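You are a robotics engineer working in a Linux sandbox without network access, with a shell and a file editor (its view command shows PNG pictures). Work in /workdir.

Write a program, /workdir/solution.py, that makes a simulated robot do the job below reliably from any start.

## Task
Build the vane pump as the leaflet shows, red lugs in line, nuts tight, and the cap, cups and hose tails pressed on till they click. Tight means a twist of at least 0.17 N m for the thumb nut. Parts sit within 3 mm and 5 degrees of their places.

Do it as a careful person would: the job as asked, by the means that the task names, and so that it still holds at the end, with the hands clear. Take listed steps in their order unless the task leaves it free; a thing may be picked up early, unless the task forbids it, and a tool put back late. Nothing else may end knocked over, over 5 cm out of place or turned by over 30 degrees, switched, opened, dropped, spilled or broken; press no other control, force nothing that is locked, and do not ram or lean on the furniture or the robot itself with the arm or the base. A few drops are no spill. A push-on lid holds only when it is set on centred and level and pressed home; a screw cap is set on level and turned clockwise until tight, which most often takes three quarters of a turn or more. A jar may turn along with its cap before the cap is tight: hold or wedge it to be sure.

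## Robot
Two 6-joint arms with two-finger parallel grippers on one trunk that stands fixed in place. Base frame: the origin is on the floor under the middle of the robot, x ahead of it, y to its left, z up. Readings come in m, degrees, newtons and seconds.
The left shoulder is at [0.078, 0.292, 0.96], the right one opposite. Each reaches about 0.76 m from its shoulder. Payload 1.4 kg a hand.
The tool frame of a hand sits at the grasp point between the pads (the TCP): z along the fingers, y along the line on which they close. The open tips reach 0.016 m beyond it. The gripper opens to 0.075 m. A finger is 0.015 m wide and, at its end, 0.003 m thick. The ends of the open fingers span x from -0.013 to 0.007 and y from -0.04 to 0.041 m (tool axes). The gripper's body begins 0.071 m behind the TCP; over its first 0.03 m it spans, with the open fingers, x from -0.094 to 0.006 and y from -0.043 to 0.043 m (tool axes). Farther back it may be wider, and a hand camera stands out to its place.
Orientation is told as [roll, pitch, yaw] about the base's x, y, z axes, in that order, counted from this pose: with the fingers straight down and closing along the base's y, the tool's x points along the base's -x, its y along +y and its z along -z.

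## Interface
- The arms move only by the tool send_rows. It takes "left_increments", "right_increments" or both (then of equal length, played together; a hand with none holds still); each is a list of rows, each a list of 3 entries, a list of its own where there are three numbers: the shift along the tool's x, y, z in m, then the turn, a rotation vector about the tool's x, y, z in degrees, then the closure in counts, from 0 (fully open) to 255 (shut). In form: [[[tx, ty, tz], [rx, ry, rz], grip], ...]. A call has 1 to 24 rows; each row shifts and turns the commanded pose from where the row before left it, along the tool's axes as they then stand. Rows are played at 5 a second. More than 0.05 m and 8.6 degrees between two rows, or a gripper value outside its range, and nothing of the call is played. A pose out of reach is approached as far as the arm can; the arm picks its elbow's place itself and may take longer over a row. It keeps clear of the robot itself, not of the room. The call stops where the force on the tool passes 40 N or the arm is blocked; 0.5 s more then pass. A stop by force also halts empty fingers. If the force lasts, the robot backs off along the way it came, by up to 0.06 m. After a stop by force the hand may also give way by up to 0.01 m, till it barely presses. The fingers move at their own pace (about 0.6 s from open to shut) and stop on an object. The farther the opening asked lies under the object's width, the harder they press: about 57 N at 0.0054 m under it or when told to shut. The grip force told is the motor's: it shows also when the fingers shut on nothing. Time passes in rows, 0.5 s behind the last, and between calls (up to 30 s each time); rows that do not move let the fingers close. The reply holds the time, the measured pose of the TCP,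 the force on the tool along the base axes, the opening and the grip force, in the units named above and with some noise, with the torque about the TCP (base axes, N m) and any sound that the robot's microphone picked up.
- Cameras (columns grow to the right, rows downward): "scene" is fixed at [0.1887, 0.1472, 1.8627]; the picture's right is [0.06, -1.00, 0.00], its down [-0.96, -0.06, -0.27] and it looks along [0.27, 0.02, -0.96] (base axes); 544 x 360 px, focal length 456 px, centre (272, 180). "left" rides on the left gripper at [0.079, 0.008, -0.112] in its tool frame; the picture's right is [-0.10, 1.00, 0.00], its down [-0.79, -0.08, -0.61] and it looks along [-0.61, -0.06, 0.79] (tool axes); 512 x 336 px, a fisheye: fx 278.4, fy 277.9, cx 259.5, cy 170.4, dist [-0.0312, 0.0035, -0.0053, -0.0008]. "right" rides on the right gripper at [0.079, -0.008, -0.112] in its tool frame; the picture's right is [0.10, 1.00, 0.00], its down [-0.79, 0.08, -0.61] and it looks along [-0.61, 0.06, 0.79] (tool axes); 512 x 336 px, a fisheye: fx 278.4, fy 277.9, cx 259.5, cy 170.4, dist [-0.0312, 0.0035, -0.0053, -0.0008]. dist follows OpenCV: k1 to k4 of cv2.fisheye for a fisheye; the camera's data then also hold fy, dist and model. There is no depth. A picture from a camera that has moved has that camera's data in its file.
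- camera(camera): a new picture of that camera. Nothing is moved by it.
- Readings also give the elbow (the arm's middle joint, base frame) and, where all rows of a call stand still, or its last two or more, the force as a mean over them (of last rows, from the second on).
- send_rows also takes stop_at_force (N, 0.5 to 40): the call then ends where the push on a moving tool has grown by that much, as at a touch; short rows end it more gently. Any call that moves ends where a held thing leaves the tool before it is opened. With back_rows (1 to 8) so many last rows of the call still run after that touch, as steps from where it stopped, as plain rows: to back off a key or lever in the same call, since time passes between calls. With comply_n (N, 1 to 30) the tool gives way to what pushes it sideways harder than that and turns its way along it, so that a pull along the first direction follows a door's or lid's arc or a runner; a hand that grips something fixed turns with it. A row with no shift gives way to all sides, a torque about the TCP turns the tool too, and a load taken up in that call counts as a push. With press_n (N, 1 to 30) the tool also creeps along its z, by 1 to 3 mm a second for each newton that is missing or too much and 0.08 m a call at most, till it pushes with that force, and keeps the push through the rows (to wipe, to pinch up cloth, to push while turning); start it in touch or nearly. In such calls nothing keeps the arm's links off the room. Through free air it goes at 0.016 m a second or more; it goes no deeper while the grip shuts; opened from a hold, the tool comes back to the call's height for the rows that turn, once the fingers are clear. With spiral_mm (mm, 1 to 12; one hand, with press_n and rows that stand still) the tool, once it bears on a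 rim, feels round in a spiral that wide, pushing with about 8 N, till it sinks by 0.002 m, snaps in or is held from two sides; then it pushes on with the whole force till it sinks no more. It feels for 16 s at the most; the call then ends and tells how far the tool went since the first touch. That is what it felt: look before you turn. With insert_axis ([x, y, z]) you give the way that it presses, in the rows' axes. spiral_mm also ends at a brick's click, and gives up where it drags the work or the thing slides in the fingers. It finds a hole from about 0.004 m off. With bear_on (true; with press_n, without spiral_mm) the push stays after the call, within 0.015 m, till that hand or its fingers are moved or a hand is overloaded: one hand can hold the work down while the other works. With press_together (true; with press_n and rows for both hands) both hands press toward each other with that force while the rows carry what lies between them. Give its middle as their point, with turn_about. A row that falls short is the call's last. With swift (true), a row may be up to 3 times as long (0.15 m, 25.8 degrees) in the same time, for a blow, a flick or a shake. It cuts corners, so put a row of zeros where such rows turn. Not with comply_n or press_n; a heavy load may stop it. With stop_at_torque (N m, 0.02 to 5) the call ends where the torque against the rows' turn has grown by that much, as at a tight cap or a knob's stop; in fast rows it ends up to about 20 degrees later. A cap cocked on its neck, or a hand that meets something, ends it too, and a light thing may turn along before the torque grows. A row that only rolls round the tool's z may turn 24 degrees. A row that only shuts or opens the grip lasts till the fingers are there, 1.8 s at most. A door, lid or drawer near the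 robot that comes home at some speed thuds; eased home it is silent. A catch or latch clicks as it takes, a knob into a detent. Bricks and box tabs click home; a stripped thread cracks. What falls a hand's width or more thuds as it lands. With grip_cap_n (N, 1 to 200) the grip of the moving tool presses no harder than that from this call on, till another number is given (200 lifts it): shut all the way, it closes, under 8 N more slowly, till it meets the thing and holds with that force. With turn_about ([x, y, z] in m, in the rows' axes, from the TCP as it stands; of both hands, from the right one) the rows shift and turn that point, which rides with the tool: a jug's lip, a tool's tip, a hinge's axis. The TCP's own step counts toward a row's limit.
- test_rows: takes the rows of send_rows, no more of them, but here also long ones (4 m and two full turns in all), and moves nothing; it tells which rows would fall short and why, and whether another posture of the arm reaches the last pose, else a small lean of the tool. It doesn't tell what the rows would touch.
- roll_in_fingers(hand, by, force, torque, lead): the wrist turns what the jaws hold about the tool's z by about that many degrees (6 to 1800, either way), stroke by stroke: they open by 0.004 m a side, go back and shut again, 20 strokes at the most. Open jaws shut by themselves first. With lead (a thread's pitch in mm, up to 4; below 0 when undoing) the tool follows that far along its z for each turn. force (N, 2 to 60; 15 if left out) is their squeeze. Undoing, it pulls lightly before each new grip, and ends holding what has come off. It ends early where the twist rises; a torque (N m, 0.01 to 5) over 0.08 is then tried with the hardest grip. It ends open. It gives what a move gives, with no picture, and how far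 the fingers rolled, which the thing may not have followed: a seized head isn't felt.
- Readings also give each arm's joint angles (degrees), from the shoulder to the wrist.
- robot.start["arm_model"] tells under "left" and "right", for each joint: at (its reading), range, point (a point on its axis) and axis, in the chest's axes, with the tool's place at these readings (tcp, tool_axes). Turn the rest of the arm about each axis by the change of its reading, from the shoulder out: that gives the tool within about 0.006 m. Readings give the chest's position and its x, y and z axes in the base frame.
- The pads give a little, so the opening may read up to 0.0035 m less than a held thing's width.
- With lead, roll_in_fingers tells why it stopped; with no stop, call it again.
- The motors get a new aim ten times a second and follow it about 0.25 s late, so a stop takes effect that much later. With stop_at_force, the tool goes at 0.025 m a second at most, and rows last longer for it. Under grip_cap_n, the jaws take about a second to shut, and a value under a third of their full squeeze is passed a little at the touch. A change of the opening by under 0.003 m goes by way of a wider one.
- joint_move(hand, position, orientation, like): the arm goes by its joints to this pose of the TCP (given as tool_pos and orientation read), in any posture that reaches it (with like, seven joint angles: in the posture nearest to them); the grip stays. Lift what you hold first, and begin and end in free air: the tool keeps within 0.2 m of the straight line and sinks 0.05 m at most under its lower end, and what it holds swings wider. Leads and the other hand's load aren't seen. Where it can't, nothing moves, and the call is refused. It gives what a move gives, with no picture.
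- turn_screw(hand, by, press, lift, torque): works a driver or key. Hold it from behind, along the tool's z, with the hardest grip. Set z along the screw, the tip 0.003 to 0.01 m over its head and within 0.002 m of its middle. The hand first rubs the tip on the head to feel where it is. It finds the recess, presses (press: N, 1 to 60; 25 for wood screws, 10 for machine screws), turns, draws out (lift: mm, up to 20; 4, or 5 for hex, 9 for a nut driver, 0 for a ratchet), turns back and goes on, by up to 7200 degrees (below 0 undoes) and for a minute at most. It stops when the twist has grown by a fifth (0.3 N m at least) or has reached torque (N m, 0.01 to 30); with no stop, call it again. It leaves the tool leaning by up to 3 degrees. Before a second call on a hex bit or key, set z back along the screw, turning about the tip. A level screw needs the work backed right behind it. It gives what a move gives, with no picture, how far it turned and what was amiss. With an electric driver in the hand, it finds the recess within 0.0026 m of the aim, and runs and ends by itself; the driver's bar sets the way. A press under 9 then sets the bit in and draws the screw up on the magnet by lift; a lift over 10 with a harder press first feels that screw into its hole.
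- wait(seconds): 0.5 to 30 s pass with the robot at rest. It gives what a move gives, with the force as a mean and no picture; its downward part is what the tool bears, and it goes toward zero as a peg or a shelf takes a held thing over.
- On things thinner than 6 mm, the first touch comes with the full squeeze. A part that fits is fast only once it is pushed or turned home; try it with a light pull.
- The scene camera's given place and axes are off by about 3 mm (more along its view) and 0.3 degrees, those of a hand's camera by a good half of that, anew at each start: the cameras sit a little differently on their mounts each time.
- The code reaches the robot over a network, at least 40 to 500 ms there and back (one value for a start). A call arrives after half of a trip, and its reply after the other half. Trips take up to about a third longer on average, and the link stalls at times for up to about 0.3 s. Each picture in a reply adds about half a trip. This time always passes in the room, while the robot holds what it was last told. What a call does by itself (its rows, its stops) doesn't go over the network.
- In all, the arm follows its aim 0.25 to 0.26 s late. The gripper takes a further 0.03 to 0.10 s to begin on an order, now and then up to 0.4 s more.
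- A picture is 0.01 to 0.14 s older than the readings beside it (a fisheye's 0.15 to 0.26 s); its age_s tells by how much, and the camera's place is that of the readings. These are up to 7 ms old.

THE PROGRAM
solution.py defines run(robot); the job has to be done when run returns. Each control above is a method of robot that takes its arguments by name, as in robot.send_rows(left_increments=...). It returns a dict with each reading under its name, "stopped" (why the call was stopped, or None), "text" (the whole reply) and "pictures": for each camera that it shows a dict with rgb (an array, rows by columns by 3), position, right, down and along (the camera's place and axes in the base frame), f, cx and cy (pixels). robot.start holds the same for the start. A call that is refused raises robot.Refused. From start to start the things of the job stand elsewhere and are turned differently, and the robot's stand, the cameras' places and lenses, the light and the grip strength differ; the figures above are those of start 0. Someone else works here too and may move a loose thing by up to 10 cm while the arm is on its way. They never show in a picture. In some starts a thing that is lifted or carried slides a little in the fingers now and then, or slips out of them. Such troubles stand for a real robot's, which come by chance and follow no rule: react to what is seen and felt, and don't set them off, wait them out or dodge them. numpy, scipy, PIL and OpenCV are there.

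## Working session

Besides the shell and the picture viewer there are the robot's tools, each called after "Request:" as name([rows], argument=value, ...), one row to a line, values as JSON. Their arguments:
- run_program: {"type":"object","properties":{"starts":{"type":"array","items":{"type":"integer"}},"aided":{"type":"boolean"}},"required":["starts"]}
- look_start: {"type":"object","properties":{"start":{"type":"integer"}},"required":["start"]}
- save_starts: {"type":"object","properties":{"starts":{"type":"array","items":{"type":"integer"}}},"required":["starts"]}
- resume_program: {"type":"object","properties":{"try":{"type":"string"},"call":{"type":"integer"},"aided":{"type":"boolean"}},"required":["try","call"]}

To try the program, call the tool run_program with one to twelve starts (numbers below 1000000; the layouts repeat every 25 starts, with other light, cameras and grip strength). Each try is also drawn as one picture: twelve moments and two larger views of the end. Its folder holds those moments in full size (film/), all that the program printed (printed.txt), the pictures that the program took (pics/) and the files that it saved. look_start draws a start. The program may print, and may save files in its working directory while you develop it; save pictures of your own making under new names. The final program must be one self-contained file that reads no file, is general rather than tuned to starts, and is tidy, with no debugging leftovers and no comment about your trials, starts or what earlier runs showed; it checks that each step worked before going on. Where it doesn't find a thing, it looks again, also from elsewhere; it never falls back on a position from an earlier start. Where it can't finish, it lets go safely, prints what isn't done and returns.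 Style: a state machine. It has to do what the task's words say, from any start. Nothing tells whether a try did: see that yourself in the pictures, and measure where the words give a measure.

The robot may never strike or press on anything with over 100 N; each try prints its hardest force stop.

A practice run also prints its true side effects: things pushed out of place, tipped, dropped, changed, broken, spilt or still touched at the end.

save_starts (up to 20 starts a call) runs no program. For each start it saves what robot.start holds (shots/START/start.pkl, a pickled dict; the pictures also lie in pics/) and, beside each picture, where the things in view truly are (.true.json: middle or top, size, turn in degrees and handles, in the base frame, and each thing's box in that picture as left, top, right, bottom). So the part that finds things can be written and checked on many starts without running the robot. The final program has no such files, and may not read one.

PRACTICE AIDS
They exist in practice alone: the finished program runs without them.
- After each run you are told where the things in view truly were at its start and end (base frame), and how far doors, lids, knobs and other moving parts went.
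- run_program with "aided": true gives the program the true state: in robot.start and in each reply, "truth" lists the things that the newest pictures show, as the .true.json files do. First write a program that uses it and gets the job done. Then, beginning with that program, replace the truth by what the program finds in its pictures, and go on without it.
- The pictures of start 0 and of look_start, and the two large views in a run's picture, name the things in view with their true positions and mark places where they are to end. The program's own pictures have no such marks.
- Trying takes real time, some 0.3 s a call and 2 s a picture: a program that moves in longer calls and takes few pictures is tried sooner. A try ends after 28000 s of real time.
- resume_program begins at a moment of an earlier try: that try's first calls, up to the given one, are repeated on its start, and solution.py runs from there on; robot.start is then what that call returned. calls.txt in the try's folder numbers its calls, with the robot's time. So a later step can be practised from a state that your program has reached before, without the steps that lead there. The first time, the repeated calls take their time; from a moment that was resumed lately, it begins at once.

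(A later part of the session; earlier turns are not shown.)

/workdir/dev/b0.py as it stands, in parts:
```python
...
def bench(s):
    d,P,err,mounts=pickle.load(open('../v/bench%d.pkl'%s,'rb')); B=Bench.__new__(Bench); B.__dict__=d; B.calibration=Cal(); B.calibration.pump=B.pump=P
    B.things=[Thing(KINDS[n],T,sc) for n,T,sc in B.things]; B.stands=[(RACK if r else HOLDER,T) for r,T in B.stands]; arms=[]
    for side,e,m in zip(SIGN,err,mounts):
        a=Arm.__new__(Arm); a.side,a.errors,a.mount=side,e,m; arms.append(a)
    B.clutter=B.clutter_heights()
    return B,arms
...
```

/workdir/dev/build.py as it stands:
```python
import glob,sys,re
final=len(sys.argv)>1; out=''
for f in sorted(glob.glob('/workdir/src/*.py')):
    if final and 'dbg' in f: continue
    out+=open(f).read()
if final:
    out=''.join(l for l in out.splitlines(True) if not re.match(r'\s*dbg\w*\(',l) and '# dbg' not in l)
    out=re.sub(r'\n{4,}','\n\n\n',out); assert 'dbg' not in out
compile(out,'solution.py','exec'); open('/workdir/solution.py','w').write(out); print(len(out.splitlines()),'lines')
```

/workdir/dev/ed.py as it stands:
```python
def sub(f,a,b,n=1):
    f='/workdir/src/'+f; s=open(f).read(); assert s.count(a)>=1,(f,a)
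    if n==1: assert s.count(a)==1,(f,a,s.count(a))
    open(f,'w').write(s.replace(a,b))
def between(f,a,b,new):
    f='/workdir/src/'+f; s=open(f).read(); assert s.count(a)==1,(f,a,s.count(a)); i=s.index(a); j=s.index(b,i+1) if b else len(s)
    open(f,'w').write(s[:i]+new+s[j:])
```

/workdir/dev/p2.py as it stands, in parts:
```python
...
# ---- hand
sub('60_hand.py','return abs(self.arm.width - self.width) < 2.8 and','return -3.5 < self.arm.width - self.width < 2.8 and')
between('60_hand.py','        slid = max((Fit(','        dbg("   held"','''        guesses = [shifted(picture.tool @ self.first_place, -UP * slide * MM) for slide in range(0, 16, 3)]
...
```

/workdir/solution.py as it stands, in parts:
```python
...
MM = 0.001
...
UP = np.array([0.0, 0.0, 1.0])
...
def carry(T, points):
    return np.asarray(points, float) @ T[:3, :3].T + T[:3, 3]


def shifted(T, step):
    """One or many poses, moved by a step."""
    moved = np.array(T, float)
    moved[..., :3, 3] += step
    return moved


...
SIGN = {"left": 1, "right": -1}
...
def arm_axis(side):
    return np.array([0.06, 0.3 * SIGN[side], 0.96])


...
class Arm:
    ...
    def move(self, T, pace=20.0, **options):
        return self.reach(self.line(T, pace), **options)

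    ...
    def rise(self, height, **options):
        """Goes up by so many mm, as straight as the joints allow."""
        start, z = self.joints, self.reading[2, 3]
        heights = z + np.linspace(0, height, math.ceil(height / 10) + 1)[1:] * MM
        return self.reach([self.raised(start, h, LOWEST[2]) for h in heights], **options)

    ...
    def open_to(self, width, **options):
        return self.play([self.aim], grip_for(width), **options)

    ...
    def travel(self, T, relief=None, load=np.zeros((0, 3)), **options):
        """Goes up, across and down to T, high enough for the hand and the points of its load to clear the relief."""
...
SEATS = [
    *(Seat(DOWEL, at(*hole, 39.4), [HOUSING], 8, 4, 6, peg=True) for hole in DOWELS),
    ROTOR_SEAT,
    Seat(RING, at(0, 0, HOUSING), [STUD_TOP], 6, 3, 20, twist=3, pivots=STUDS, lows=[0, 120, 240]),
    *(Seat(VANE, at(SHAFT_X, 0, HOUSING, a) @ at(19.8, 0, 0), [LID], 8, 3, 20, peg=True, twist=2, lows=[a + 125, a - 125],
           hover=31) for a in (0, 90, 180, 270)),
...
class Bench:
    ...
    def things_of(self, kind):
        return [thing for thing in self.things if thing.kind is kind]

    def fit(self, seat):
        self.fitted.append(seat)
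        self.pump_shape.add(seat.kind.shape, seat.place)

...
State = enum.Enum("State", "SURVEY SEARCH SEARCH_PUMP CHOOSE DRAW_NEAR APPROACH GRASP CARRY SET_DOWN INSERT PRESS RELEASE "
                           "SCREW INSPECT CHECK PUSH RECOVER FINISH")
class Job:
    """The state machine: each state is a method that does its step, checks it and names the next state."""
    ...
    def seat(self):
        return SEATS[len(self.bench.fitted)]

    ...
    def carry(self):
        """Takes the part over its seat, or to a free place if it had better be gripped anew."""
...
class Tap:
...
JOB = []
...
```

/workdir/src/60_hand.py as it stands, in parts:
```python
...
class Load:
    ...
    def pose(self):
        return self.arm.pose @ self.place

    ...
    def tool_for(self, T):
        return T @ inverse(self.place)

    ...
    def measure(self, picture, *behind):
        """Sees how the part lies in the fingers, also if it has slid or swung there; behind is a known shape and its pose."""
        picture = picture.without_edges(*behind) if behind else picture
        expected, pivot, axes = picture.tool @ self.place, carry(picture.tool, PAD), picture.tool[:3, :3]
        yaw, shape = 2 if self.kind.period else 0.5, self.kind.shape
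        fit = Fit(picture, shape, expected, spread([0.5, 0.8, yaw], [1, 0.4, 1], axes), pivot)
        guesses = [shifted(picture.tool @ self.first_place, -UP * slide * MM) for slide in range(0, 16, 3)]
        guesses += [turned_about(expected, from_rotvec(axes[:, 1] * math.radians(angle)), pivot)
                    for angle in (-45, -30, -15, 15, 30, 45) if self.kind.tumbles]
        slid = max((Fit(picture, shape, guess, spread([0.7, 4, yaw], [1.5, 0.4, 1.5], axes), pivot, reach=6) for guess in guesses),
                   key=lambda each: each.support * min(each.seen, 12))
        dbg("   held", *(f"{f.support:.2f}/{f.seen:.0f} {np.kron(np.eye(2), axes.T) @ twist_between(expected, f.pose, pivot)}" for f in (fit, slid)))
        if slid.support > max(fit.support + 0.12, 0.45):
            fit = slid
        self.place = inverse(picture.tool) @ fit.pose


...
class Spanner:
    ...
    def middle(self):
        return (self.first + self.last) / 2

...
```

```bash
cd /workdir/dev; cat > p3.py <<'EOF'
from ed import *
sub('60_hand.py','for angle in (-45, -30, -15, 15, 30, 45) if self.kind.tumbles]','for angle in (-45, -30, -15, 15, 30, 45) if fit.support < 0.55 and fit.seen > 45]')
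EOF
python p3.py; python build.py
cat > x3.py <<'EOF'

# experiment: chosen seat first; optionally drop the part on the pump
PLAN = {51: ('end plate', None), 66: ('felt filter', None), 73: ('thumb nut', None), 54: ('cylinder ring', None),
        3: ('thumb nut', (-20, 75, 17.4)), 5: ('felt filter', (-25, -80, 17.4)), 8: ('dowel pin', (35, 65, 17.4)), 9: ('carbon vane', (-30, 70, 17.4)),
        10: ('blue hose tail', (-15, -75, 17.4)), 11: ('ball bearing', (-30, 85, 17.4)), 13: ('dowel pin', (-25, 10, 51.2)), 15: ('filter cup', (-25, 80, 17.4))}
import os
class Done(BaseException): pass
def run(robot):
    out = sys.stdout; sys.stdout = open('log.txt', 'w', buffering=1); t = time.time()
    name, drop = PLAN[int(os.getcwd().split('start')[-1])]
    k = [s.kind.name for s in SEATS].index(name); SEATS.insert(0, SEATS.pop(k))
    job = Job(Tap(robot)); JOB.append(job); left = [drop]; chosen = []
    plain_choose = job.choose
    def choose():
        if not drop and name in ('felt filter', 'thumb nut') and not chosen:
            own = job.bench.things_of(job.seat.kind)
            job.stray = max(own, key=lambda th: th.rest if name == 'thumb nut' else min(math.dist(th.middle[:2], arm_axis(s)[:2]) for s in SIGN))
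            if name == 'thumb nut' and job.stray.rest == 0: chosen.append(1)
        return plain_choose()
    def insert():
        if left[0] is None: raise Done
        load = job.load; P = job.bench.pump; x, y, z = left[0]; left[0] = None
        T = shifted(load.pose, carry(P, np.array([x, y, z + 45]) * MM) - load.pose[:3, 3])
        job.arm.travel(load.tool_for(T), job.route.relief, carry(load.place, load.kind.points)); job.arm.move(load.tool_for(shifted(T, -UP * .022)))
        job.arm.open_to(load.width + 14); job.arm.rise(10)
        return State.RECOVER
    job.insert, job.choose = insert, choose
    try: job.run(); print('ended', file=out)
    except Done: print('held over the seat', file=out)
    except Exception: traceback.print_exc(file=sys.stdout); print(traceback.format_exc().splitlines()[-1], file=out)
    print('calls', job.robot.n, 'real %.0f' % (time.time() - t), file=out); sys.stdout = out
EOF
cat x3.py >> ../solution.py
```

```text
2608 lines
```

Request:
run_program(starts=[51,66,73,54,3,5,8,9,10,11,13,15], aided=true)

```text
start 51: the program ran to its end; ended at 603 s after 254 calls; force stops 1, the hardest at 40 N; side effects: none; picture: runs/049_start51/film.png
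truly, at the start (base frame, m): slotted rotor middle [0.558, 0.374, 0.755], turned 88.0 degrees; cylinder ring middle [0.593, 0.244, 0.755], turned 16.0 degrees; end plate middle [0.8, 0.329, 0.75], turned 80.0 degrees; carbon vane middle [0.44, 0.425, 0.763], turned -19.0 degrees; carbon vane middle [0.429, 0.394, 0.763], turned -19.0 degrees; carbon vane middle [0.419, 0.364, 0.763], turned -19.0 degrees; carbon vane middle [0.408, 0.334, 0.763], turned -19.0 degrees; ball bearing middle [0.555, -0.12, 0.744], turned -76.0 degrees; felt filter middle [0.391, 0.062, 0.753], turned 162.0 degrees; felt filter middle [0.586, -0.205, 0.753], turned -99.0 degrees; thumb nut middle [0.387, -0.236, 0.752], turned 112.0 degrees; thumb nut middle [0.395, 0.12, 0.752], turned -80.0 degrees; thumb nut middle [0.392, -0.308, 0.752], turned 162.0 degrees; blue hose tail middle [0.559, -0.352, 0.761], turned 70.0 degrees; red hose tail middle [0.447, 0.084, 0.761], turned 15.0 degrees; bearing cap middle [0.363, -0.009, 0.757], turned 7.0 degrees
truly, at the end (base frame, m): slotted rotor middle [0.558, 0.374, 0.755], turned 88.0 degrees; cylinder ring middle [0.56, 0.241, 0.755], turned 14.0 degrees; end plate middle [0.81, 0.33, 0.75], turned 80.0 degrees; carbon vane middle [0.408, 0.334, 0.763], turned -19.0 degrees; dowel pin middle [0.65, -0.144, 0.754], turned 56.0 degrees; dowel pin middle [0.684, -0.219, 0.754], turned -30.0 degrees; ball bearing middle [0.555, -0.12, 0.744], turned -76.0 degrees; felt filter middle [0.391, 0.062, 0.753], turned 162.0 degrees; felt filter middle [0.586, -0.205, 0.753], turned -99.0 degrees; thumb nut middle [0.387, -0.236, 0.752], turned 112.0 degrees; thumb nut middle [0.395, 0.12, 0.752], turned -80.0 degrees; thumb nut middle [0.392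, -0.308, 0.752], turned 162.0 degrees; blue hose tail middle [0.559, -0.352, 0.761], turned 70.0 degrees; red hose tail middle [0.447, 0.084, 0.761], turned 15.0 degrees; bearing cap middle [0.363, -0.009, 0.757], turned 7.0 degrees; filter cup middle [0.678, 0.111, 0.76], turned -26.0 degrees
ended
calls 254 real 1218

start 66: the program ran to its end; ended at 274 s after 128 calls; force stops 0; side effects: vp felt1 is still touched; picture: runs/049_start66/film.png
truly, at the start (base frame, m): slotted rotor middle [0.418, 0.094, 0.755], turned 154.0 degrees; cylinder ring middle [0.588, 0.167, 0.755], turned -9.0 degrees; end plate middle [0.577, 0.32, 0.75], turned 25.0 degrees; carbon vane middle [0.353, 0.279, 0.763], turned 16.0 degrees; carbon vane middle [0.362, 0.248, 0.763], turned 16.0 degrees; carbon vane middle [0.371, 0.217, 0.763], turned 16.0 degrees; carbon vane middle [0.379, 0.186, 0.763], turned 16.0 degrees; ball bearing middle [0.677, -0.396, 0.744], turned -91.0 degrees; felt filter middle [0.343, -0.374, 0.753], turned 165.0 degrees; felt filter middle [0.778, -0.425, 0.753], turned -128.0 degrees; thumb nut middle [0.387, -0.292, 0.752], turned -78.0 degrees; thumb nut middle [0.401, -0.053, 0.752], turned 120.0 degrees; thumb nut middle [0.425, -0.243, 0.769], turned -112.0 degrees; blue hose tail middle [0.423, -0.131, 0.761], turned -59.0 degrees; red hose tail middle [0.58, -0.26, 0.761], turned -87.0 degrees; bearing cap middle [0.72, -0.244, 0.757], turned -174.0 degrees
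truly, at the end (base frame, m): slotted rotor middle [0.418, 0.094, 0.755], turned 154.0 degrees; cylinder ring middle [0.588, 0.167, 0.755], turned -9.0 degrees; end plate middle [0.577, 0.32, 0.75], turned 25.0 degrees; carbon vane middle [0.353, 0.279, 0.763], turned 16.0 degrees; carbon vane middle [0.362, 0.248, 0.763], turned 16.0 degrees; carbon vane middle [0.371, 0.217, 0.763], turned 16.0 degrees; carbon vane middle [0.379, 0.186, 0.763], turned 16.0 degrees; dowel pin middle [0.644, -0.041, 0.754], turned 106.0 degrees; dowel pin middle [0.562, -0.215, 0.754], turned -157.0 degrees; ball bearing middle [0.677, -0.396, 0.744], turned -91.0 degrees; felt filter middle [0.343, -0.374, 0.753], turned 165.0 degrees; felt filter middle [0.569, 0.037, 0.825], turned -40.0 degrees; thumb nut middle [0.401, -0.053, 0.752], turned 120.0 degrees; thumb nut middle [0.425, -0.243, 0.769], turned -112.0 degrees; blue hose tail middle [0.423, -0.131, 0.761], turned -59.0 degrees; red hose tail middle [0.58, -0.26, 0.761], turned -87.0 degrees
held over the seat
calls 128 real 781

start 73: the program ran to its end; ended at 228 s after 106 calls; force stops 0; side effects: vp nut1 is still touched; picture: runs/049_start73/film.png
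truly, at the start (base frame, m): slotted rotor middle [0.319, 0.173, 0.755], turned -5.0 degrees; cylinder ring middle [0.504, 0.204, 0.755], turned 86.0 degrees; end plate middle [0.662, 0.345, 0.75], turned -47.0 degrees; carbon vane middle [0.507, 0.4, 0.763], turned -38.0 degrees; carbon vane middle [0.487, 0.375, 0.763], turned -38.0 degrees; carbon vane middle [0.467, 0.35, 0.763], turned -38.0 degrees; carbon vane middle [0.448, 0.325, 0.763], turned -38.0 degrees; dowel pin middle [0.365, 0.078, 0.754], turned -177.0 degrees; dowel pin middle [0.517, -0.315, 0.754], turned 128.0 degrees; ball bearing middle [0.306, -0.064, 0.744], turned -156.0 degrees; felt filter middle [0.606, -0.452, 0.753], turned 23.0 degrees; felt filter middle [0.302, -0.118, 0.753], turned -171.0 degrees; thumb nut middle [0.475, -0.168, 0.752], turned 172.0 degrees; thumb nut middle [0.393, -0.108, 0.752], turned 0.0 degrees; thumb nut middle [0.437, -0.417, 0.752], turned 80.0 degrees; blue hose tail middle [0.379, -0.028, 0.761], turned -96.0 degrees
truly, at the end (base frame, m): slotted rotor middle [0.319, 0.173, 0.755], turned -5.0 degrees; cylinder ring middle [0.504, 0.204, 0.755], turned 86.0 degrees; end plate middle [0.662, 0.345, 0.75], turned -47.0 degrees; carbon vane middle [0.507, 0.4, 0.763], turned -38.0 degrees; carbon vane middle [0.467, 0.35, 0.763], turned -38.0 degrees; carbon vane middle [0.448, 0.325, 0.763], turned -38.0 degrees; dowel pin middle [0.365, 0.078, 0.754], turned -177.0 degrees; dowel pin middle [0.517, -0.315, 0.754], turned 128.0 degrees; ball bearing middle [0.306, -0.064, 0.744], turned -156.0 degrees; felt filter middle [0.606, -0.452, 0.753], turned 23.0 degrees; felt filter middle [0.296, -0.117, 0.753], turned -169.0 degrees; thumb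 nut middle [0.475, -0.168, 0.752], turned 172.0 degrees; thumb nut middle [0.542, -0.005, 0.869], turned 26.0 degrees; thumb nut middle [0.437, -0.417, 0.752], turned 80.0 degrees; blue hose tail middle [0.379, -0.028, 0.761], turned -96.0 degrees; red hose tail middle [0.624, -0.197, 0.761], turned -145.0 degrees
held over the seat
calls 106 real 735

start 54: the program ran to its end; ended at 116 s after 51 calls; force stops 0; side effects: vp ring is still touched; picture: runs/049_start54/film.png
truly, at the start (base frame, m): slotted rotor middle [0.355, 0.185, 0.755], turned -174.0 degrees; cylinder ring middle [0.639, 0.183, 0.755], turned -111.0 degrees; end plate middle [0.668, 0.337, 0.75], turned 171.0 degrees; carbon vane middle [0.466, 0.271, 0.763], turned 17.0 degrees; carbon vane middle [0.475, 0.24, 0.763], turned 17.0 degrees; carbon vane middle [0.485, 0.21, 0.763], turned 17.0 degrees; carbon vane middle [0.494, 0.179, 0.763], turned 17.0 degrees; dowel pin middle [0.595, -0.195, 0.754], turned -24.0 degrees; dowel pin middle [0.429, -0.139, 0.754], turned 84.0 degrees; ball bearing middle [0.35, -0.342, 0.744], turned 58.0 degrees; felt filter middle [0.62, -0.394, 0.753], turned -137.0 degrees; felt filter middle [0.703, -0.12, 0.753], turned -61.0 degrees; thumb nut middle [0.365, -0.273, 0.752], turned -146.0 degrees; thumb nut middle [0.402, -0.186, 0.752], turned -33.0 degrees; thumb nut middle [0.705, -0.347, 0.752], turned 47.0 degrees; blue hose tail middle [0.498, -0.475, 0.75], turned 5.0 degrees
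truly, at the end (base frame, m): slotted rotor middle [0.355, 0.185, 0.755], turned -174.0 degrees; cylinder ring middle [0.542, -0.061, 0.871], turned -91.0 degrees; end plate middle [0.668, 0.337, 0.75], turned 171.0 degrees; carbon vane middle [0.466, 0.271, 0.763], turned 17.0 degrees; carbon vane middle [0.475, 0.24, 0.763], turned 17.0 degrees; carbon vane middle [0.485, 0.21, 0.763], turned 17.0 degrees; carbon vane middle [0.494, 0.179, 0.763], turned 17.0 degrees; dowel pin middle [0.595, -0.195, 0.754], turned -24.0 degrees; dowel pin middle [0.429, -0.139, 0.754], turned 84.0 degrees; ball bearing middle [0.35, -0.342, 0.744], turned 58.0 degrees; felt filter middle [0.62, -0.394, 0.753], turned -137.0 degrees; felt filter middle [0.703, -0.12, 0.753], turned -61.0 degrees; thumb nut middle [0.365, -0.273, 0.752], turned -146.0 degrees; thumb nut middle [0.402, -0.186, 0.752], turned -33.0 degrees; thumb nut middle [0.705, -0.347, 0.752], turned 47.0 degrees; blue hose tail middle [0.498, -0.475, 0.75], turned 5.0 degrees
held over the seat
calls 51 real 501

start 3: the program ran to its end; ended at 239 s after 109 calls; force stops 0; side effects: vp nut1 is still touched; picture: runs/049_start3/film.png
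truly, at the start (base frame, m): slotted rotor middle [0.571, -0.071, 0.755], turned -118.0 degrees; cylinder ring middle [0.461, 0.159, 0.755], turned -113.0 degrees; end plate middle [0.485, 0.337, 0.75], turned -75.0 degrees; carbon vane middle [0.319, 0.227, 0.763], turned -18.0 degrees; carbon vane middle [0.309, 0.196, 0.763], turned -18.0 degrees; carbon vane middle [0.299, 0.166, 0.763], turned -18.0 degrees; carbon vane middle [0.289, 0.136, 0.763], turned -18.0 degrees; dowel pin middle [0.431, -0.425, 0.754], turned -153.0 degrees; dowel pin middle [0.362, -0.064, 0.754], turned 48.0 degrees; ball bearing middle [0.292, 0.025, 0.744], turned 28.0 degrees; felt filter middle [0.325, -0.076, 0.753], turned -150.0 degrees; felt filter middle [0.567, -0.254, 0.753], turned 122.0 degrees; thumb nut middle [0.341, -0.156, 0.752], turned 29.0 degrees; thumb nut middle [0.378, -0.393, 0.769], turned 154.0 degrees; thumb nut middle [0.45, -0.216, 0.752], turned -42.0 degrees; blue hose tail middle [0.529, -0.354, 0.761], turned -152.0 degrees
truly, at the end (base frame, m): slotted rotor middle [0.571, -0.071, 0.755], turned -118.0 degrees; cylinder ring middle [0.461, 0.159, 0.755], turned -113.0 degrees; end plate middle [0.485, 0.337, 0.75], turned -75.0 degrees; carbon vane middle [0.319, 0.227, 0.763], turned -18.0 degrees; carbon vane middle [0.309, 0.196, 0.763], turned -18.0 degrees; carbon vane middle [0.299, 0.166, 0.763], turned -18.0 degrees; carbon vane middle [0.289, 0.136, 0.763], turned -18.0 degrees; dowel pin middle [0.431, -0.425, 0.754], turned -153.0 degrees; dowel pin middle [0.362, -0.064, 0.754], turned 48.0 degrees; ball bearing middle [0.292, 0.025, 0.744], turned 28.0 degrees; felt filter middle [0.325, -0.076, 0.753], turned -150.0 degrees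; felt filter middle [0.567, -0.254, 0.753], turned 122.0 degrees; thumb nut middle [0.341, -0.156, 0.752], turned 29.0 degrees; thumb nut middle [0.492, -0.057, 0.865], turned -145.0 degrees; thumb nut middle [0.45, -0.216, 0.752], turned -42.0 degrees; blue hose tail middle [0.529, -0.354, 0.761], turned -152.0 degrees
held over the seat
calls 109 real 664

start 5: the program ran to its end; ended at 230 s after 108 calls; force stops 0; side effects: vp felt1 is still touched; picture: runs/049_start5/film.png
truly, at the start (base frame, m): slotted rotor middle [0.299, 0.064, 0.755], turned -105.0 degrees; cylinder ring middle [0.491, 0.142, 0.755], turned -99.0 degrees; end plate middle [0.595, 0.335, 0.75], turned -143.0 degrees; carbon vane middle [0.343, 0.32, 0.763], turned -22.0 degrees; carbon vane middle [0.331, 0.29, 0.763], turned -22.0 degrees; carbon vane middle [0.319, 0.26, 0.763], turned -22.0 degrees; carbon vane middle [0.307, 0.231, 0.763], turned -22.0 degrees; dowel pin middle [0.538, -0.015, 0.754], turned 62.0 degrees; ball bearing middle [0.271, -0.083, 0.744], turned -142.0 degrees; felt filter middle [0.703, -0.307, 0.753], turned -127.0 degrees; felt filter middle [0.463, -0.256, 0.753], turned 45.0 degrees; thumb nut middle [0.443, -0.453, 0.752], turned -176.0 degrees; thumb nut middle [0.587, -0.166, 0.752], turned 61.0 degrees; thumb nut middle [0.375, -0.379, 0.769], turned 37.0 degrees; blue hose tail middle [0.597, -0.25, 0.761], turned 99.0 degrees; red hose tail middle [0.536, -0.45, 0.761], turned 75.0 degrees
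truly, at the end (base frame, m): slotted rotor middle [0.299, 0.064, 0.755], turned -105.0 degrees; cylinder ring middle [0.491, 0.142, 0.755], turned -99.0 degrees; end plate middle [0.595, 0.335, 0.75], turned -143.0 degrees; carbon vane middle [0.343, 0.32, 0.763], turned -22.0 degrees; carbon vane middle [0.331, 0.29, 0.763], turned -22.0 degrees; carbon vane middle [0.319, 0.26, 0.763], turned -22.0 degrees; carbon vane middle [0.307, 0.231, 0.763], turned -22.0 degrees; dowel pin middle [0.538, -0.015, 0.754], turned 62.0 degrees; dowel pin middle [0.567, -0.038, 0.754], turned -122.0 degrees; ball bearing middle [0.271, -0.083, 0.744], turned -142.0 degrees; felt filter middle [0.703, -0.307, 0.753], turned -127.0 degrees; felt filter middle [0.466, 0.035, 0.829], turned 77.0 degrees; thumb nut middle [0.443, -0.453, 0.752], turned -176.0 degrees; thumb nut middle [0.587, -0.166, 0.752], turned 61.0 degrees; thumb nut middle [0.375, -0.379, 0.769], turned 37.0 degrees; blue hose tail middle [0.597, -0.25, 0.761], turned 99.0 degrees
held over the seat
calls 108 real 691

start 8: the program ran to its end; ended at 258 s after 107 calls; force stops 0; side effects: vp dowel0 is still touched; picture: runs/049_start8/film.png
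truly, at the start (base frame, m): slotted rotor middle [0.29, 0.149, 0.755], turned -122.0 degrees; cylinder ring middle [0.506, 0.204, 0.755], turned 42.0 degrees; end plate middle [0.534, 0.39, 0.75], turned 58.0 degrees; carbon vane middle [0.314, 0.379, 0.763], turned 19.0 degrees; carbon vane middle [0.324, 0.349, 0.763], turned 19.0 degrees; carbon vane middle [0.335, 0.319, 0.763], turned 19.0 degrees; carbon vane middle [0.346, 0.288, 0.763], turned 19.0 degrees; dowel pin middle [0.615, 0.005, 0.754], turned -174.0 degrees; dowel pin middle [0.669, -0.3, 0.754], turned -12.0 degrees; ball bearing middle [0.28, -0.211, 0.744], turned 62.0 degrees; felt filter middle [0.338, 0.023, 0.753], turned 67.0 degrees; felt filter middle [0.595, -0.118, 0.753], turned 33.0 degrees; thumb nut middle [0.545, 0.089, 0.752], turned -124.0 degrees; thumb nut middle [0.429, -0.227, 0.752], turned -114.0 degrees; thumb nut middle [0.548, -0.313, 0.752], turned 117.0 degrees; blue hose tail middle [0.599, -0.252, 0.761], turned 88.0 degrees
truly, at the end (base frame, m): slotted rotor middle [0.29, 0.149, 0.755], turned -122.0 degrees; cylinder ring middle [0.506, 0.204, 0.755], turned 42.0 degrees; end plate middle [0.534, 0.39, 0.75], turned 58.0 degrees; carbon vane middle [0.314, 0.379, 0.763], turned 19.0 degrees; carbon vane middle [0.324, 0.349, 0.763], turned 19.0 degrees; carbon vane middle [0.335, 0.319, 0.763], turned 19.0 degrees; carbon vane middle [0.346, 0.288, 0.763], turned 19.0 degrees; dowel pin middle [0.474, 0.031, 0.826], turned 112.0 degrees; ball bearing middle [0.28, -0.211, 0.744], turned 62.0 degrees; felt filter middle [0.338, 0.023, 0.753], turned 67.0 degrees; felt filter middle [0.595, -0.118, 0.753], turned 33.0 degrees; thumb nut middle [0.545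, 0.089, 0.752], turned -124.0 degrees; thumb nut middle [0.429, -0.227, 0.752], turned -114.0 degrees; thumb nut middle [0.548, -0.313, 0.752], turned 117.0 degrees; blue hose tail middle [0.599, -0.252, 0.761], turned 88.0 degrees; red hose tail middle [0.279, -0.109, 0.761], turned -148.0 degrees
held over the seat
calls 107 real 736

start 9: the program ran to its end; ended at 251 s after 107 calls; force stops 0; side effects: vp vane3 is still touched; picture: runs/049_start9/film.png
truly, at the start (base frame, m): slotted rotor middle [0.282, 0.24, 0.755], turned 1.0 degrees; cylinder ring middle [0.609, 0.381, 0.755], turned -126.0 degrees; end plate middle [0.251, 0.387, 0.75], turned 167.0 degrees; carbon vane middle [0.496, 0.424, 0.763], turned -9.0 degrees; carbon vane middle [0.49, 0.392, 0.763], turned -9.0 degrees; carbon vane middle [0.485, 0.36, 0.763], turned -9.0 degrees; carbon vane middle [0.48, 0.329, 0.763], turned -9.0 degrees; dowel pin middle [0.277, -0.307, 0.754], turned -72.0 degrees; dowel pin middle [0.482, -0.25, 0.754], turned 40.0 degrees; ball bearing middle [0.291, 0.03, 0.744], turned -56.0 degrees; felt filter middle [0.249, -0.074, 0.753], turned 69.0 degrees; felt filter middle [0.562, -0.128, 0.753], turned -25.0 degrees; thumb nut middle [0.349, 0.064, 0.752], turned -39.0 degrees; thumb nut middle [0.612, -0.138, 0.752], turned 75.0 degrees; thumb nut middle [0.593, -0.229, 0.752], turned 145.0 degrees; blue hose tail middle [0.599, -0.337, 0.761], turned -89.0 degrees
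truly, at the end (base frame, m): slotted rotor middle [0.282, 0.24, 0.755], turned 1.0 degrees; cylinder ring middle [0.609, 0.381, 0.755], turned -126.0 degrees; end plate middle [0.251, 0.387, 0.75], turned 167.0 degrees; carbon vane middle [0.496, 0.424, 0.763], turned -9.0 degrees; carbon vane middle [0.491, 0.393, 0.763], turned -9.0 degrees; carbon vane middle [0.486, 0.361, 0.763], turned -9.0 degrees; carbon vane middle [0.47, 0.046, 0.871], turned 0.0 degrees; dowel pin middle [0.277, -0.307, 0.754], turned -72.0 degrees; dowel pin middle [0.482, -0.25, 0.754], turned 40.0 degrees; ball bearing middle [0.291, 0.03, 0.744], turned -56.0 degrees; felt filter middle [0.249, -0.074, 0.753], turned 69.0 degrees; felt filter middle [0.562, -0.128, 0.753], turned -25.0 degrees; thumb nut middle [0.349, 0.064, 0.752], turned -39.0 degrees; thumb nut middle [0.612, -0.138, 0.752], turned 75.0 degrees; thumb nut middle [0.593, -0.229, 0.752], turned 145.0 degrees; blue hose tail middle [0.599, -0.337, 0.761], turned -89.0 degrees
held over the seat
calls 107 real 685

start 10: the program ran to its end; ended at 814 s after 345 calls; force stops 0; side effects: none; picture: runs/049_start10/film.png
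truly, at the start (base frame, m): slotted rotor middle [0.262, 0.308, 0.755], turned -132.0 degrees; cylinder ring middle [0.534, 0.325, 0.755], turned -98.0 degrees; end plate middle [0.539, 0.486, 0.75], turned -34.0 degrees; carbon vane middle [0.394, 0.514, 0.763], turned -13.0 degrees; carbon vane middle [0.386, 0.483, 0.763], turned -13.0 degrees; carbon vane middle [0.379, 0.451, 0.763], turned -13.0 degrees; carbon vane middle [0.372, 0.42, 0.763], turned -13.0 degrees; dowel pin middle [0.225, 0.014, 0.754], turned 138.0 degrees; ball bearing middle [0.409, 0.332, 0.744], turned 178.0 degrees; felt filter middle [0.57, 0.015, 0.753], turned -25.0 degrees; felt filter middle [0.564, -0.062, 0.753], turned 85.0 degrees; thumb nut middle [0.483, -0.054, 0.752], turned 150.0 degrees; thumb nut middle [0.342, 0.084, 0.752], turned -41.0 degrees; thumb nut middle [0.277, -0.193, 0.752], turned 175.0 degrees; blue hose tail middle [0.571, -0.142, 0.761], turned 64.0 degrees; red hose tail middle [0.425, -0.309, 0.761], turned -8.0 degrees
truly, at the end (base frame, m): slotted rotor middle [0.262, 0.308, 0.755], turned -132.0 degrees; cylinder ring middle [0.534, 0.325, 0.755], turned -98.0 degrees; end plate middle [0.539, 0.486, 0.75], turned -34.0 degrees; carbon vane middle [0.394, 0.514, 0.763], turned -13.0 degrees; carbon vane middle [0.386, 0.483, 0.763], turned -13.0 degrees; carbon vane middle [0.379, 0.451, 0.763], turned -13.0 degrees; carbon vane middle [0.372, 0.42, 0.763], turned -13.0 degrees; dowel pin middle [0.225, 0.014, 0.754], turned 138.0 degrees; dowel pin middle [0.599, -0.027, 0.754], turned -143.0 degrees; ball bearing middle [0.409, 0.332, 0.744], turned 178.0 degrees; felt filter middle [0.57, 0.015, 0.753], turned -25.0 degrees; felt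 filter middle [0.564, -0.062, 0.753], turned 85.0 degrees; thumb nut middle [0.483, -0.054, 0.752], turned 150.0 degrees; thumb nut middle [0.342, 0.084, 0.752], turned -41.0 degrees; thumb nut middle [0.277, -0.193, 0.752], turned 175.0 degrees; blue hose tail middle [0.397, 0.161, 0.768], turned 20.0 degrees
ended
calls 345 real 1559

start 11: the program ran to its end; ended at 267 s after 110 calls; force stops 0; side effects: vp bearing is still touched; picture: runs/049_start11/film.png
truly, at the start (base frame, m): slotted rotor middle [0.256, 0.422, 0.755], turned -79.0 degrees; cylinder ring middle [0.452, 0.308, 0.755], turned -86.0 degrees; end plate middle [0.489, 0.494, 0.75], turned 107.0 degrees; carbon vane middle [0.357, 0.441, 0.763], turned -17.0 degrees; carbon vane middle [0.348, 0.41, 0.763], turned -17.0 degrees; carbon vane middle [0.338, 0.38, 0.763], turned -17.0 degrees; carbon vane middle [0.329, 0.349, 0.763], turned -17.0 degrees; dowel pin middle [0.312, 0.085, 0.754], turned -81.0 degrees; dowel pin middle [0.223, -0.071, 0.754], turned -8.0 degrees; ball bearing middle [0.59, -0.249, 0.744], turned 24.0 degrees; felt filter middle [0.272, -0.063, 0.753], turned 79.0 degrees; felt filter middle [0.6, 0.065, 0.753], turned 25.0 degrees; thumb nut middle [0.323, 0.013, 0.752], turned -62.0 degrees; thumb nut middle [0.483, -0.111, 0.752], turned -64.0 degrees; thumb nut middle [0.61, -0.154, 0.752], turned -53.0 degrees; blue hose tail middle [0.328, 0.141, 0.761], turned -82.0 degrees
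truly, at the end (base frame, m): slotted rotor middle [0.256, 0.422, 0.755], turned -79.0 degrees; cylinder ring middle [0.452, 0.308, 0.755], turned -86.0 degrees; end plate middle [0.489, 0.494, 0.75], turned 107.0 degrees; dowel pin middle [0.312, 0.085, 0.754], turned -81.0 degrees; dowel pin middle [0.223, -0.071, 0.754], turned -8.0 degrees; ball bearing middle [0.448, 0.095, 0.869], turned 64.0 degrees; felt filter middle [0.272, -0.063, 0.753], turned 79.0 degrees; felt filter middle [0.6, 0.065, 0.753], turned 25.0 degrees; thumb nut middle [0.323, 0.013, 0.752], turned -62.0 degrees; thumb nut middle [0.483, -0.111, 0.752], turned -64.0 degrees; thumb nut middle [0.61, -0.154, 0.752], turned -53.0 degrees; blue hose tail middle [0.328, 0.141, 0.761], turned -82.0 degrees; red hose tail middle [0.446, -0.251, 0.761], turned -136.0 degrees; bearing cap middle [0.605, -0.075, 0.757], turned 34.0 degrees; filter cup middle [0.574, 0.139, 0.76], turned 85.0 degrees; filter cup middle [0.464, -0.178, 0.76], turned 127.0 degrees
held over the seat
calls 110 real 777

start 13: the program ran to its end; ended at 360 s after 161 calls; force stops 0; side effects: vp dowel0 is still touched; picture: runs/049_start13/film.png
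truly, at the start (base frame, m): slotted rotor middle [0.302, 0.059, 0.755], turned 153.0 degrees; cylinder ring middle [0.475, 0.305, 0.755], turned -120.0 degrees; end plate middle [0.532, 0.451, 0.75], turned 94.0 degrees; carbon vane middle [0.271, 0.423, 0.763], turned -16.0 degrees; carbon vane middle [0.262, 0.392, 0.763], turned -16.0 degrees; carbon vane middle [0.254, 0.361, 0.763], turned -16.0 degrees; carbon vane middle [0.245, 0.33, 0.763], turned -16.0 degrees; dowel pin middle [0.341, -0.284, 0.754], turned -24.0 degrees; dowel pin middle [0.518, -0.151, 0.754], turned -95.0 degrees; ball bearing middle [0.238, -0.048, 0.744], turned -126.0 degrees; felt filter middle [0.576, 0.011, 0.753], turned 91.0 degrees; felt filter middle [0.549, -0.074, 0.753], turned 180.0 degrees; thumb nut middle [0.325, 0.134, 0.752], turned 124.0 degrees; thumb nut middle [0.614, -0.249, 0.752], turned -164.0 degrees; thumb nut middle [0.331, -0.062, 0.769], turned 94.0 degrees; blue hose tail middle [0.231, -0.122, 0.761], turned 19.0 degrees
truly, at the end (base frame, m): slotted rotor middle [0.302, 0.059, 0.755], turned 153.0 degrees; cylinder ring middle [0.475, 0.305, 0.755], turned -120.0 degrees; end plate middle [0.532, 0.451, 0.75], turned 94.0 degrees; carbon vane middle [0.271, 0.423, 0.763], turned -16.0 degrees; carbon vane middle [0.262, 0.392, 0.763], turned -16.0 degrees; carbon vane middle [0.254, 0.361, 0.763], turned -16.0 degrees; carbon vane middle [0.245, 0.33, 0.763], turned -16.0 degrees; dowel pin middle [0.476, 0.13, 0.828], turned 5.0 degrees; dowel pin middle [0.427, 0.1, 0.806], turned -125.0 degrees; ball bearing middle [0.238, -0.048, 0.744], turned -126.0 degrees; felt filter middle [0.576, 0.011, 0.753], turned 91.0 degrees; felt filter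 middle [0.549, -0.074, 0.753], turned 180.0 degrees; thumb nut middle [0.325, 0.134, 0.752], turned 124.0 degrees; thumb nut middle [0.614, -0.249, 0.752], turned -164.0 degrees; thumb nut middle [0.331, -0.062, 0.769], turned 94.0 degrees; blue hose tail middle [0.231, -0.122, 0.761], turned 19.0 degrees
held over the seat
calls 161 real 842

start 15: the program ran to its end; ended at 228 s after 107 calls; force stops 0; side effects: vp cup1 is still touched; picture: runs/049_start15/film.png
truly, at the start (base frame, m): slotted rotor middle [0.666, 0.287, 0.755], turned -81.0 degrees; cylinder ring middle [0.296, 0.011, 0.755], turned -24.0 degrees; end plate middle [0.499, 0.163, 0.75], turned -63.0 degrees; carbon vane middle [0.342, 0.216, 0.763], turned -23.0 degrees; carbon vane middle [0.329, 0.187, 0.763], turned -23.0 degrees; carbon vane middle [0.317, 0.157, 0.763], turned -23.0 degrees; carbon vane middle [0.305, 0.128, 0.763], turned -23.0 degrees; dowel pin middle [0.258, -0.088, 0.754], turned -8.0 degrees; ball bearing middle [0.249, -0.339, 0.744], turned -80.0 degrees; felt filter middle [0.529, -0.35, 0.753], turned 25.0 degrees; felt filter middle [0.518, -0.464, 0.753], turned -55.0 degrees; thumb nut middle [0.581, -0.142, 0.752], turned 65.0 degrees; thumb nut middle [0.601, -0.383, 0.752], turned -139.0 degrees; thumb nut middle [0.445, -0.213, 0.752], turned 102.0 degrees; blue hose tail middle [0.241, -0.276, 0.761], turned 57.0 degrees; red hose tail middle [0.575, -0.194, 0.761], turned -41.0 degrees
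truly, at the end (base frame, m): slotted rotor middle [0.666, 0.287, 0.755], turned -81.0 degrees; cylinder ring middle [0.296, 0.011, 0.755], turned -24.0 degrees; end plate middle [0.499, 0.163, 0.75], turned -63.0 degrees; carbon vane middle [0.342, 0.216, 0.763], turned -23.0 degrees; carbon vane middle [0.329, 0.187, 0.763], turned -23.0 degrees; carbon vane middle [0.317, 0.157, 0.763], turned -23.0 degrees; carbon vane middle [0.305, 0.128, 0.763], turned -23.0 degrees; dowel pin middle [0.258, -0.088, 0.754], turned -8.0 degrees; ball bearing middle [0.249, -0.339, 0.744], turned -80.0 degrees; felt filter middle [0.529, -0.35, 0.753], turned 25.0 degrees; felt filter middle [0.518, -0.464, 0.753], turned -55.0 degrees; thumb nut middle [0.581, -0.142, 0.752], turned 65.0 degrees; thumb nut middle [0.601, -0.383, 0.752], turned -139.0 degrees; thumb nut middle [0.445, -0.213, 0.752], turned 102.0 degrees; blue hose tail middle [0.241, -0.276, 0.761], turned 57.0 degrees; red hose tail middle [0.575, -0.194, 0.761], turned -41.0 degrees
held over the seat
calls 107 real 672
```

```bash
cd /workdir/runs; grep -v "settle\|shot " 049_start51/log.txt | cut -c1-260 | head -90; echo ------; grep -v "settle\|shot " 049_start66/log.txt | cut -c1-260 | head -50
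```

```text
# SURVEY t 0.0 call 0 cpu 1 rss 91
pump [548.4  42.3   0. ] 20 things
# CHOOSE t 75.8 call 41 cpu 47 rss 200
   tows 0.9 1.5 1.5 2.2 2.2
# DRAW_NEAR t 75.8 call 41 cpu 48 rss 200
   tow 0.73 [-4.   4.4 -3.3] [795.  326.9 749.6] [  2.  68.  61.  -3.  92. -86.]
   landed [-5.3 -0.6 -0.3  1.3 -0.  -0. ] [  1.  73.  61.  -9.  92. -86.]
   pulled [66.4 -2.  -9.9 -1.8  1.5  1.4] [6.3 1.2 5.3]
# SEARCH t 130.8 call 52 cpu 49 rss 200
   pump 0.69/1054 [ 0.  -0.1  0.2  0.2  0.5 -1.2]
   SEARCH 20 of 20 gone ['cylinder ring(590,244,14)r0/0.87'] new ['cylinder ring(559,242,13)r0/0.86']
   truth [('end plate', [801.0, 330.0, 750.0], 0)]
# CHOOSE t 171.6 call 79 cpu 74 rss 200
   tows 0.9 1.5 1.5 2.2 2.2
# DRAW_NEAR t 171.6 call 79 cpu 75 rss 200
   tow 0.74 [-1.5 -1.1 -2.6] [793.5 329.2 748.7] [  2.  67.  62.  -4.  92. -86.]
   landed [-0.8 -0.2  0.7  0.1  0.1 -0.1] [  2.  72.  61.  -8.  92. -86.]
   !! ['stops so far: 1, the hardest at 40 N', 'stopped in row 7 (left hand): the force on the tool passed its limit at 40 N (the readings are from after the stop); the commanded pose is now the mea']
DRAW_NEAR was interrupted: stopped in row 7 (left hand): the force on the tool passed its limit at 40 N (the readings are from after the stop); the commanded pose is now the measured one
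# RECOVER t 213.0 call 87 cpu 75 rss 200
# SEARCH t 215.4 call 88 cpu 75 rss 200
   pump 0.74/1045 [ 0.2 -0.   0.3  0.  -0.1 -0.4]
   SEARCH 20 of 20 gone [] new []
   truth [('end plate', [801.0, 330.0, 750.0], 0), ('end plate', [810.0, 330.0, 750.0], 0)]
# CHOOSE t 258.0 call 116 cpu 94 rss 200
   tows 0.9 1.5 1.5 2.2 2.2
# DRAW_NEAR t 258.0 call 116 cpu 95 rss 200
   tow 0.72 [-3.8  1.4 -2.5] [804.4 327.  748.9] [  2.  71.  55.  -1.  92. -86.]
   landed [-4.6 -0.9  0.6  1.1 -0.1  0.2] [  2.  75.  56.  -6.  92. -86.]
   pulled [66.4 -1.9 -8.8 -1.3  0.5  0.4] [8.6 0.6 2.4]
# SEARCH t 301.3 call 126 cpu 95 rss 200
   pump 0.85/1043 [-0.1  0.  -0.   0.2  0.6 -0.3]
   SEARCH 20 of 20 gone [] new []
   truth [('end plate', [801.0, 330.0, 750.0], 0), ('end plate', [810.0, 330.0, 750.0], 0)]
# CHOOSE t 342.6 call 153 cpu 115 rss 200
   tows 0.9 1.5 1.5 2.2 2.2
# SEARCH t 342.6 call 153 cpu 115 rss 200
   pump 0.71/1060 [ 0.  -0.   0.2  0.8  1.  -1.2]
   SEARCH 20 of 20 gone [] new []
   truth [('end plate', [801.0, 330.0, 750.0], 0), ('end plate', [810.0, 330.0, 750.0], 0)]
# CHOOSE t 398.2 call 178 cpu 134 rss 200
   tows 0.9 1.5 1.5 2.2 2.2
# SEARCH t 398.2 call 178 cpu 135 rss 200
   pump 0.74/1046 [ 0.3 -0.   0.3  0.  -0.  -0.5]
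   SEARCH 20 of 20 gone [] new []
   truth [('end plate', [801.0, 330.0, 750.0], 0), ('end plate', [810.0, 330.0, 750.0], 0)]
# CHOOSE t 454.8 call 203 cpu 158 rss 200
   tows 0.9 1.5 1.5 2.2 2.2
# SEARCH t 454.8 call 203 cpu 158 rss 200
   pump 0.86/1042 [-0.1 -0.  -0.1  0.1  0.6 -0.1]
   SEARCH 20 of 20 gone [] new []
   truth [('end plate', [801.0, 330.0, 750.0], 0), ('end plate', [810.0, 330.0, 750.0], 0)]
# CHOOSE t 515.0 call 228 cpu 177 rss 200
   tows 0.9 1.5 1.5 2.2 2.2
# SEARCH t 515.0 call 228 cpu 177 rss 200
   pump 0.70/1055 [ 0.1 -0.1  0.2 -0.1  0.6 -1.2]
   SEARCH 20 of 20 gone [] new []
   truth [('end plate', [801.0, 330.0, 750.0], 0), ('end plate', [810.0, 330.0, 750.0], 0)]
# CHOOSE t 570.8 call 253 cpu 208 rss 200
   tows 0.9 1.5 1.5 2.2 2.2
# SEARCH t 570.8 call 253 cpu 208 rss 200
# FINISH t 570.8 call 253 cpu 208 rss 200
Not done: end plate, dowel pin, dowel pin, slotted rotor, cylinder ring, carbon vane, carbon vane, carbon vane, carbon vane, thumb nut, thumb nut, thumb nut, ball bearing, bearing cap, felt filter, felt filter, filter cup, filter cup, blue hose tail, red hose 
------
# SURVEY t 0.0 call 0 cpu 1 rss 90
pump [550.3 -53.8   0.1] 20 things
# CHOOSE t 60.0 call 41 cpu 43 rss 201
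   tows 4.3 3.9 1.8 10.3 2.4
# DRAW_NEAR t 60.0 call 41 cpu 44 rss 201
   tow 0.72 [ 2.3  1.8 -2.6] [ 775.6 -422.5  753.8] [-14.  78.  50. -11.  87.  90.]
   landed [-1.7  1.7 -2.3  0.7 -0.   0.3] [-14.  86.  43. -13.  87.  91.]
   pulled [ 74.3   3.2 -26.5  -3.2  -0.4  -0.8] [ 4.9 -0.5 -0.7]
# SEARCH t 113.0 call 51 cpu 45 rss 201
   pump 0.84/1017 [-0.2  0.1 -0.1  0.7  0.1 -0.3]
   SEARCH 20 of 20 gone ['felt filter(775,-422,13)r0/0.61'] new ['felt filter(736,-429,10)r1/0.48']
   truth [('felt filter', [778.0, -425.0, 753.0], 0), ('felt filter', [343.0, -374.0, 753.0], 0), ('felt filter', [737.0, -432.0, 751.0], 90)]
# CHOOSE t 145.7 call 78 cpu 74 rss 201
   tows 1.6 2.3
# DRAW_NEAR t 145.7 call 78 cpu 75 rss 201
   tow 0.60 [ 0.5  2.  -0.7] [ 736.1 -429.6  750.8] [-15.  69.  61.  -4.  87.  90.]
   landed [-3.6  1.  -2.8  0.7 -0.1  0.4] [-15.  75.  58.  -7.  88.  90.]
   pulled [ 70.6  -3.  -23.   -2.9  -0.1  -0.9] [ 5.  -1.3 -0.3]
# SEARCH t 196.9 call 89 cpu 75 rss 201
   pump 0.82/925 [-0.  -0.  -0.  -0.1  0.3 -0.8]
   SEARCH 20 of 20 gone ['felt filter(736,-429,10)r1/0.48'] new ['felt filter(713,-440,13)r0/0.68']
   truth [('felt filter', [778.0, -425.0, 753.0], 0), ('felt filter', [737.0, -432.0, 751.0], 88), ('felt filter', [343.0, -374.0, 753.0], 0), ('felt filter', [713.0, -445.0, 753.0], 180)]
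# CHOOSE t 232.4 call 117 cpu 99 rss 201
## 0 felt filter right [4.  1.6 2.4 0. ] [-12.  75.  46.  11.  89.   1.] at [ 713.9 -440.8  753.7] rest 0 
# APPROACH t 232.4 call 117 cpu 99 rss 201
   hover 0.58 0.75/120 [ 0.  -0.5  0.3 -3.4] miss [-0.3  1.4  1.8]
# GRASP t 261.1 call 120 cpu 99 rss 201
   at 0.75/86 [ 0.  -1.5 -1.2  0.9]
   closed 20.7 30.2 [ 2.5 -0.4  2.7]
   held 0.66/69 [-0.1  0.1  0.2 -0.1  0.4 -0.1] 0.77/53 [-0.3  1.5  0.2 -0.3  0.3  0.7]
# CARRY t 269.1 call 127 cpu 99 rss 201
   goal lift 0.0 True [2.4 2.4] slide 0.4
# INSERT t 274.0 call 128 cpu 99 rss 201
```

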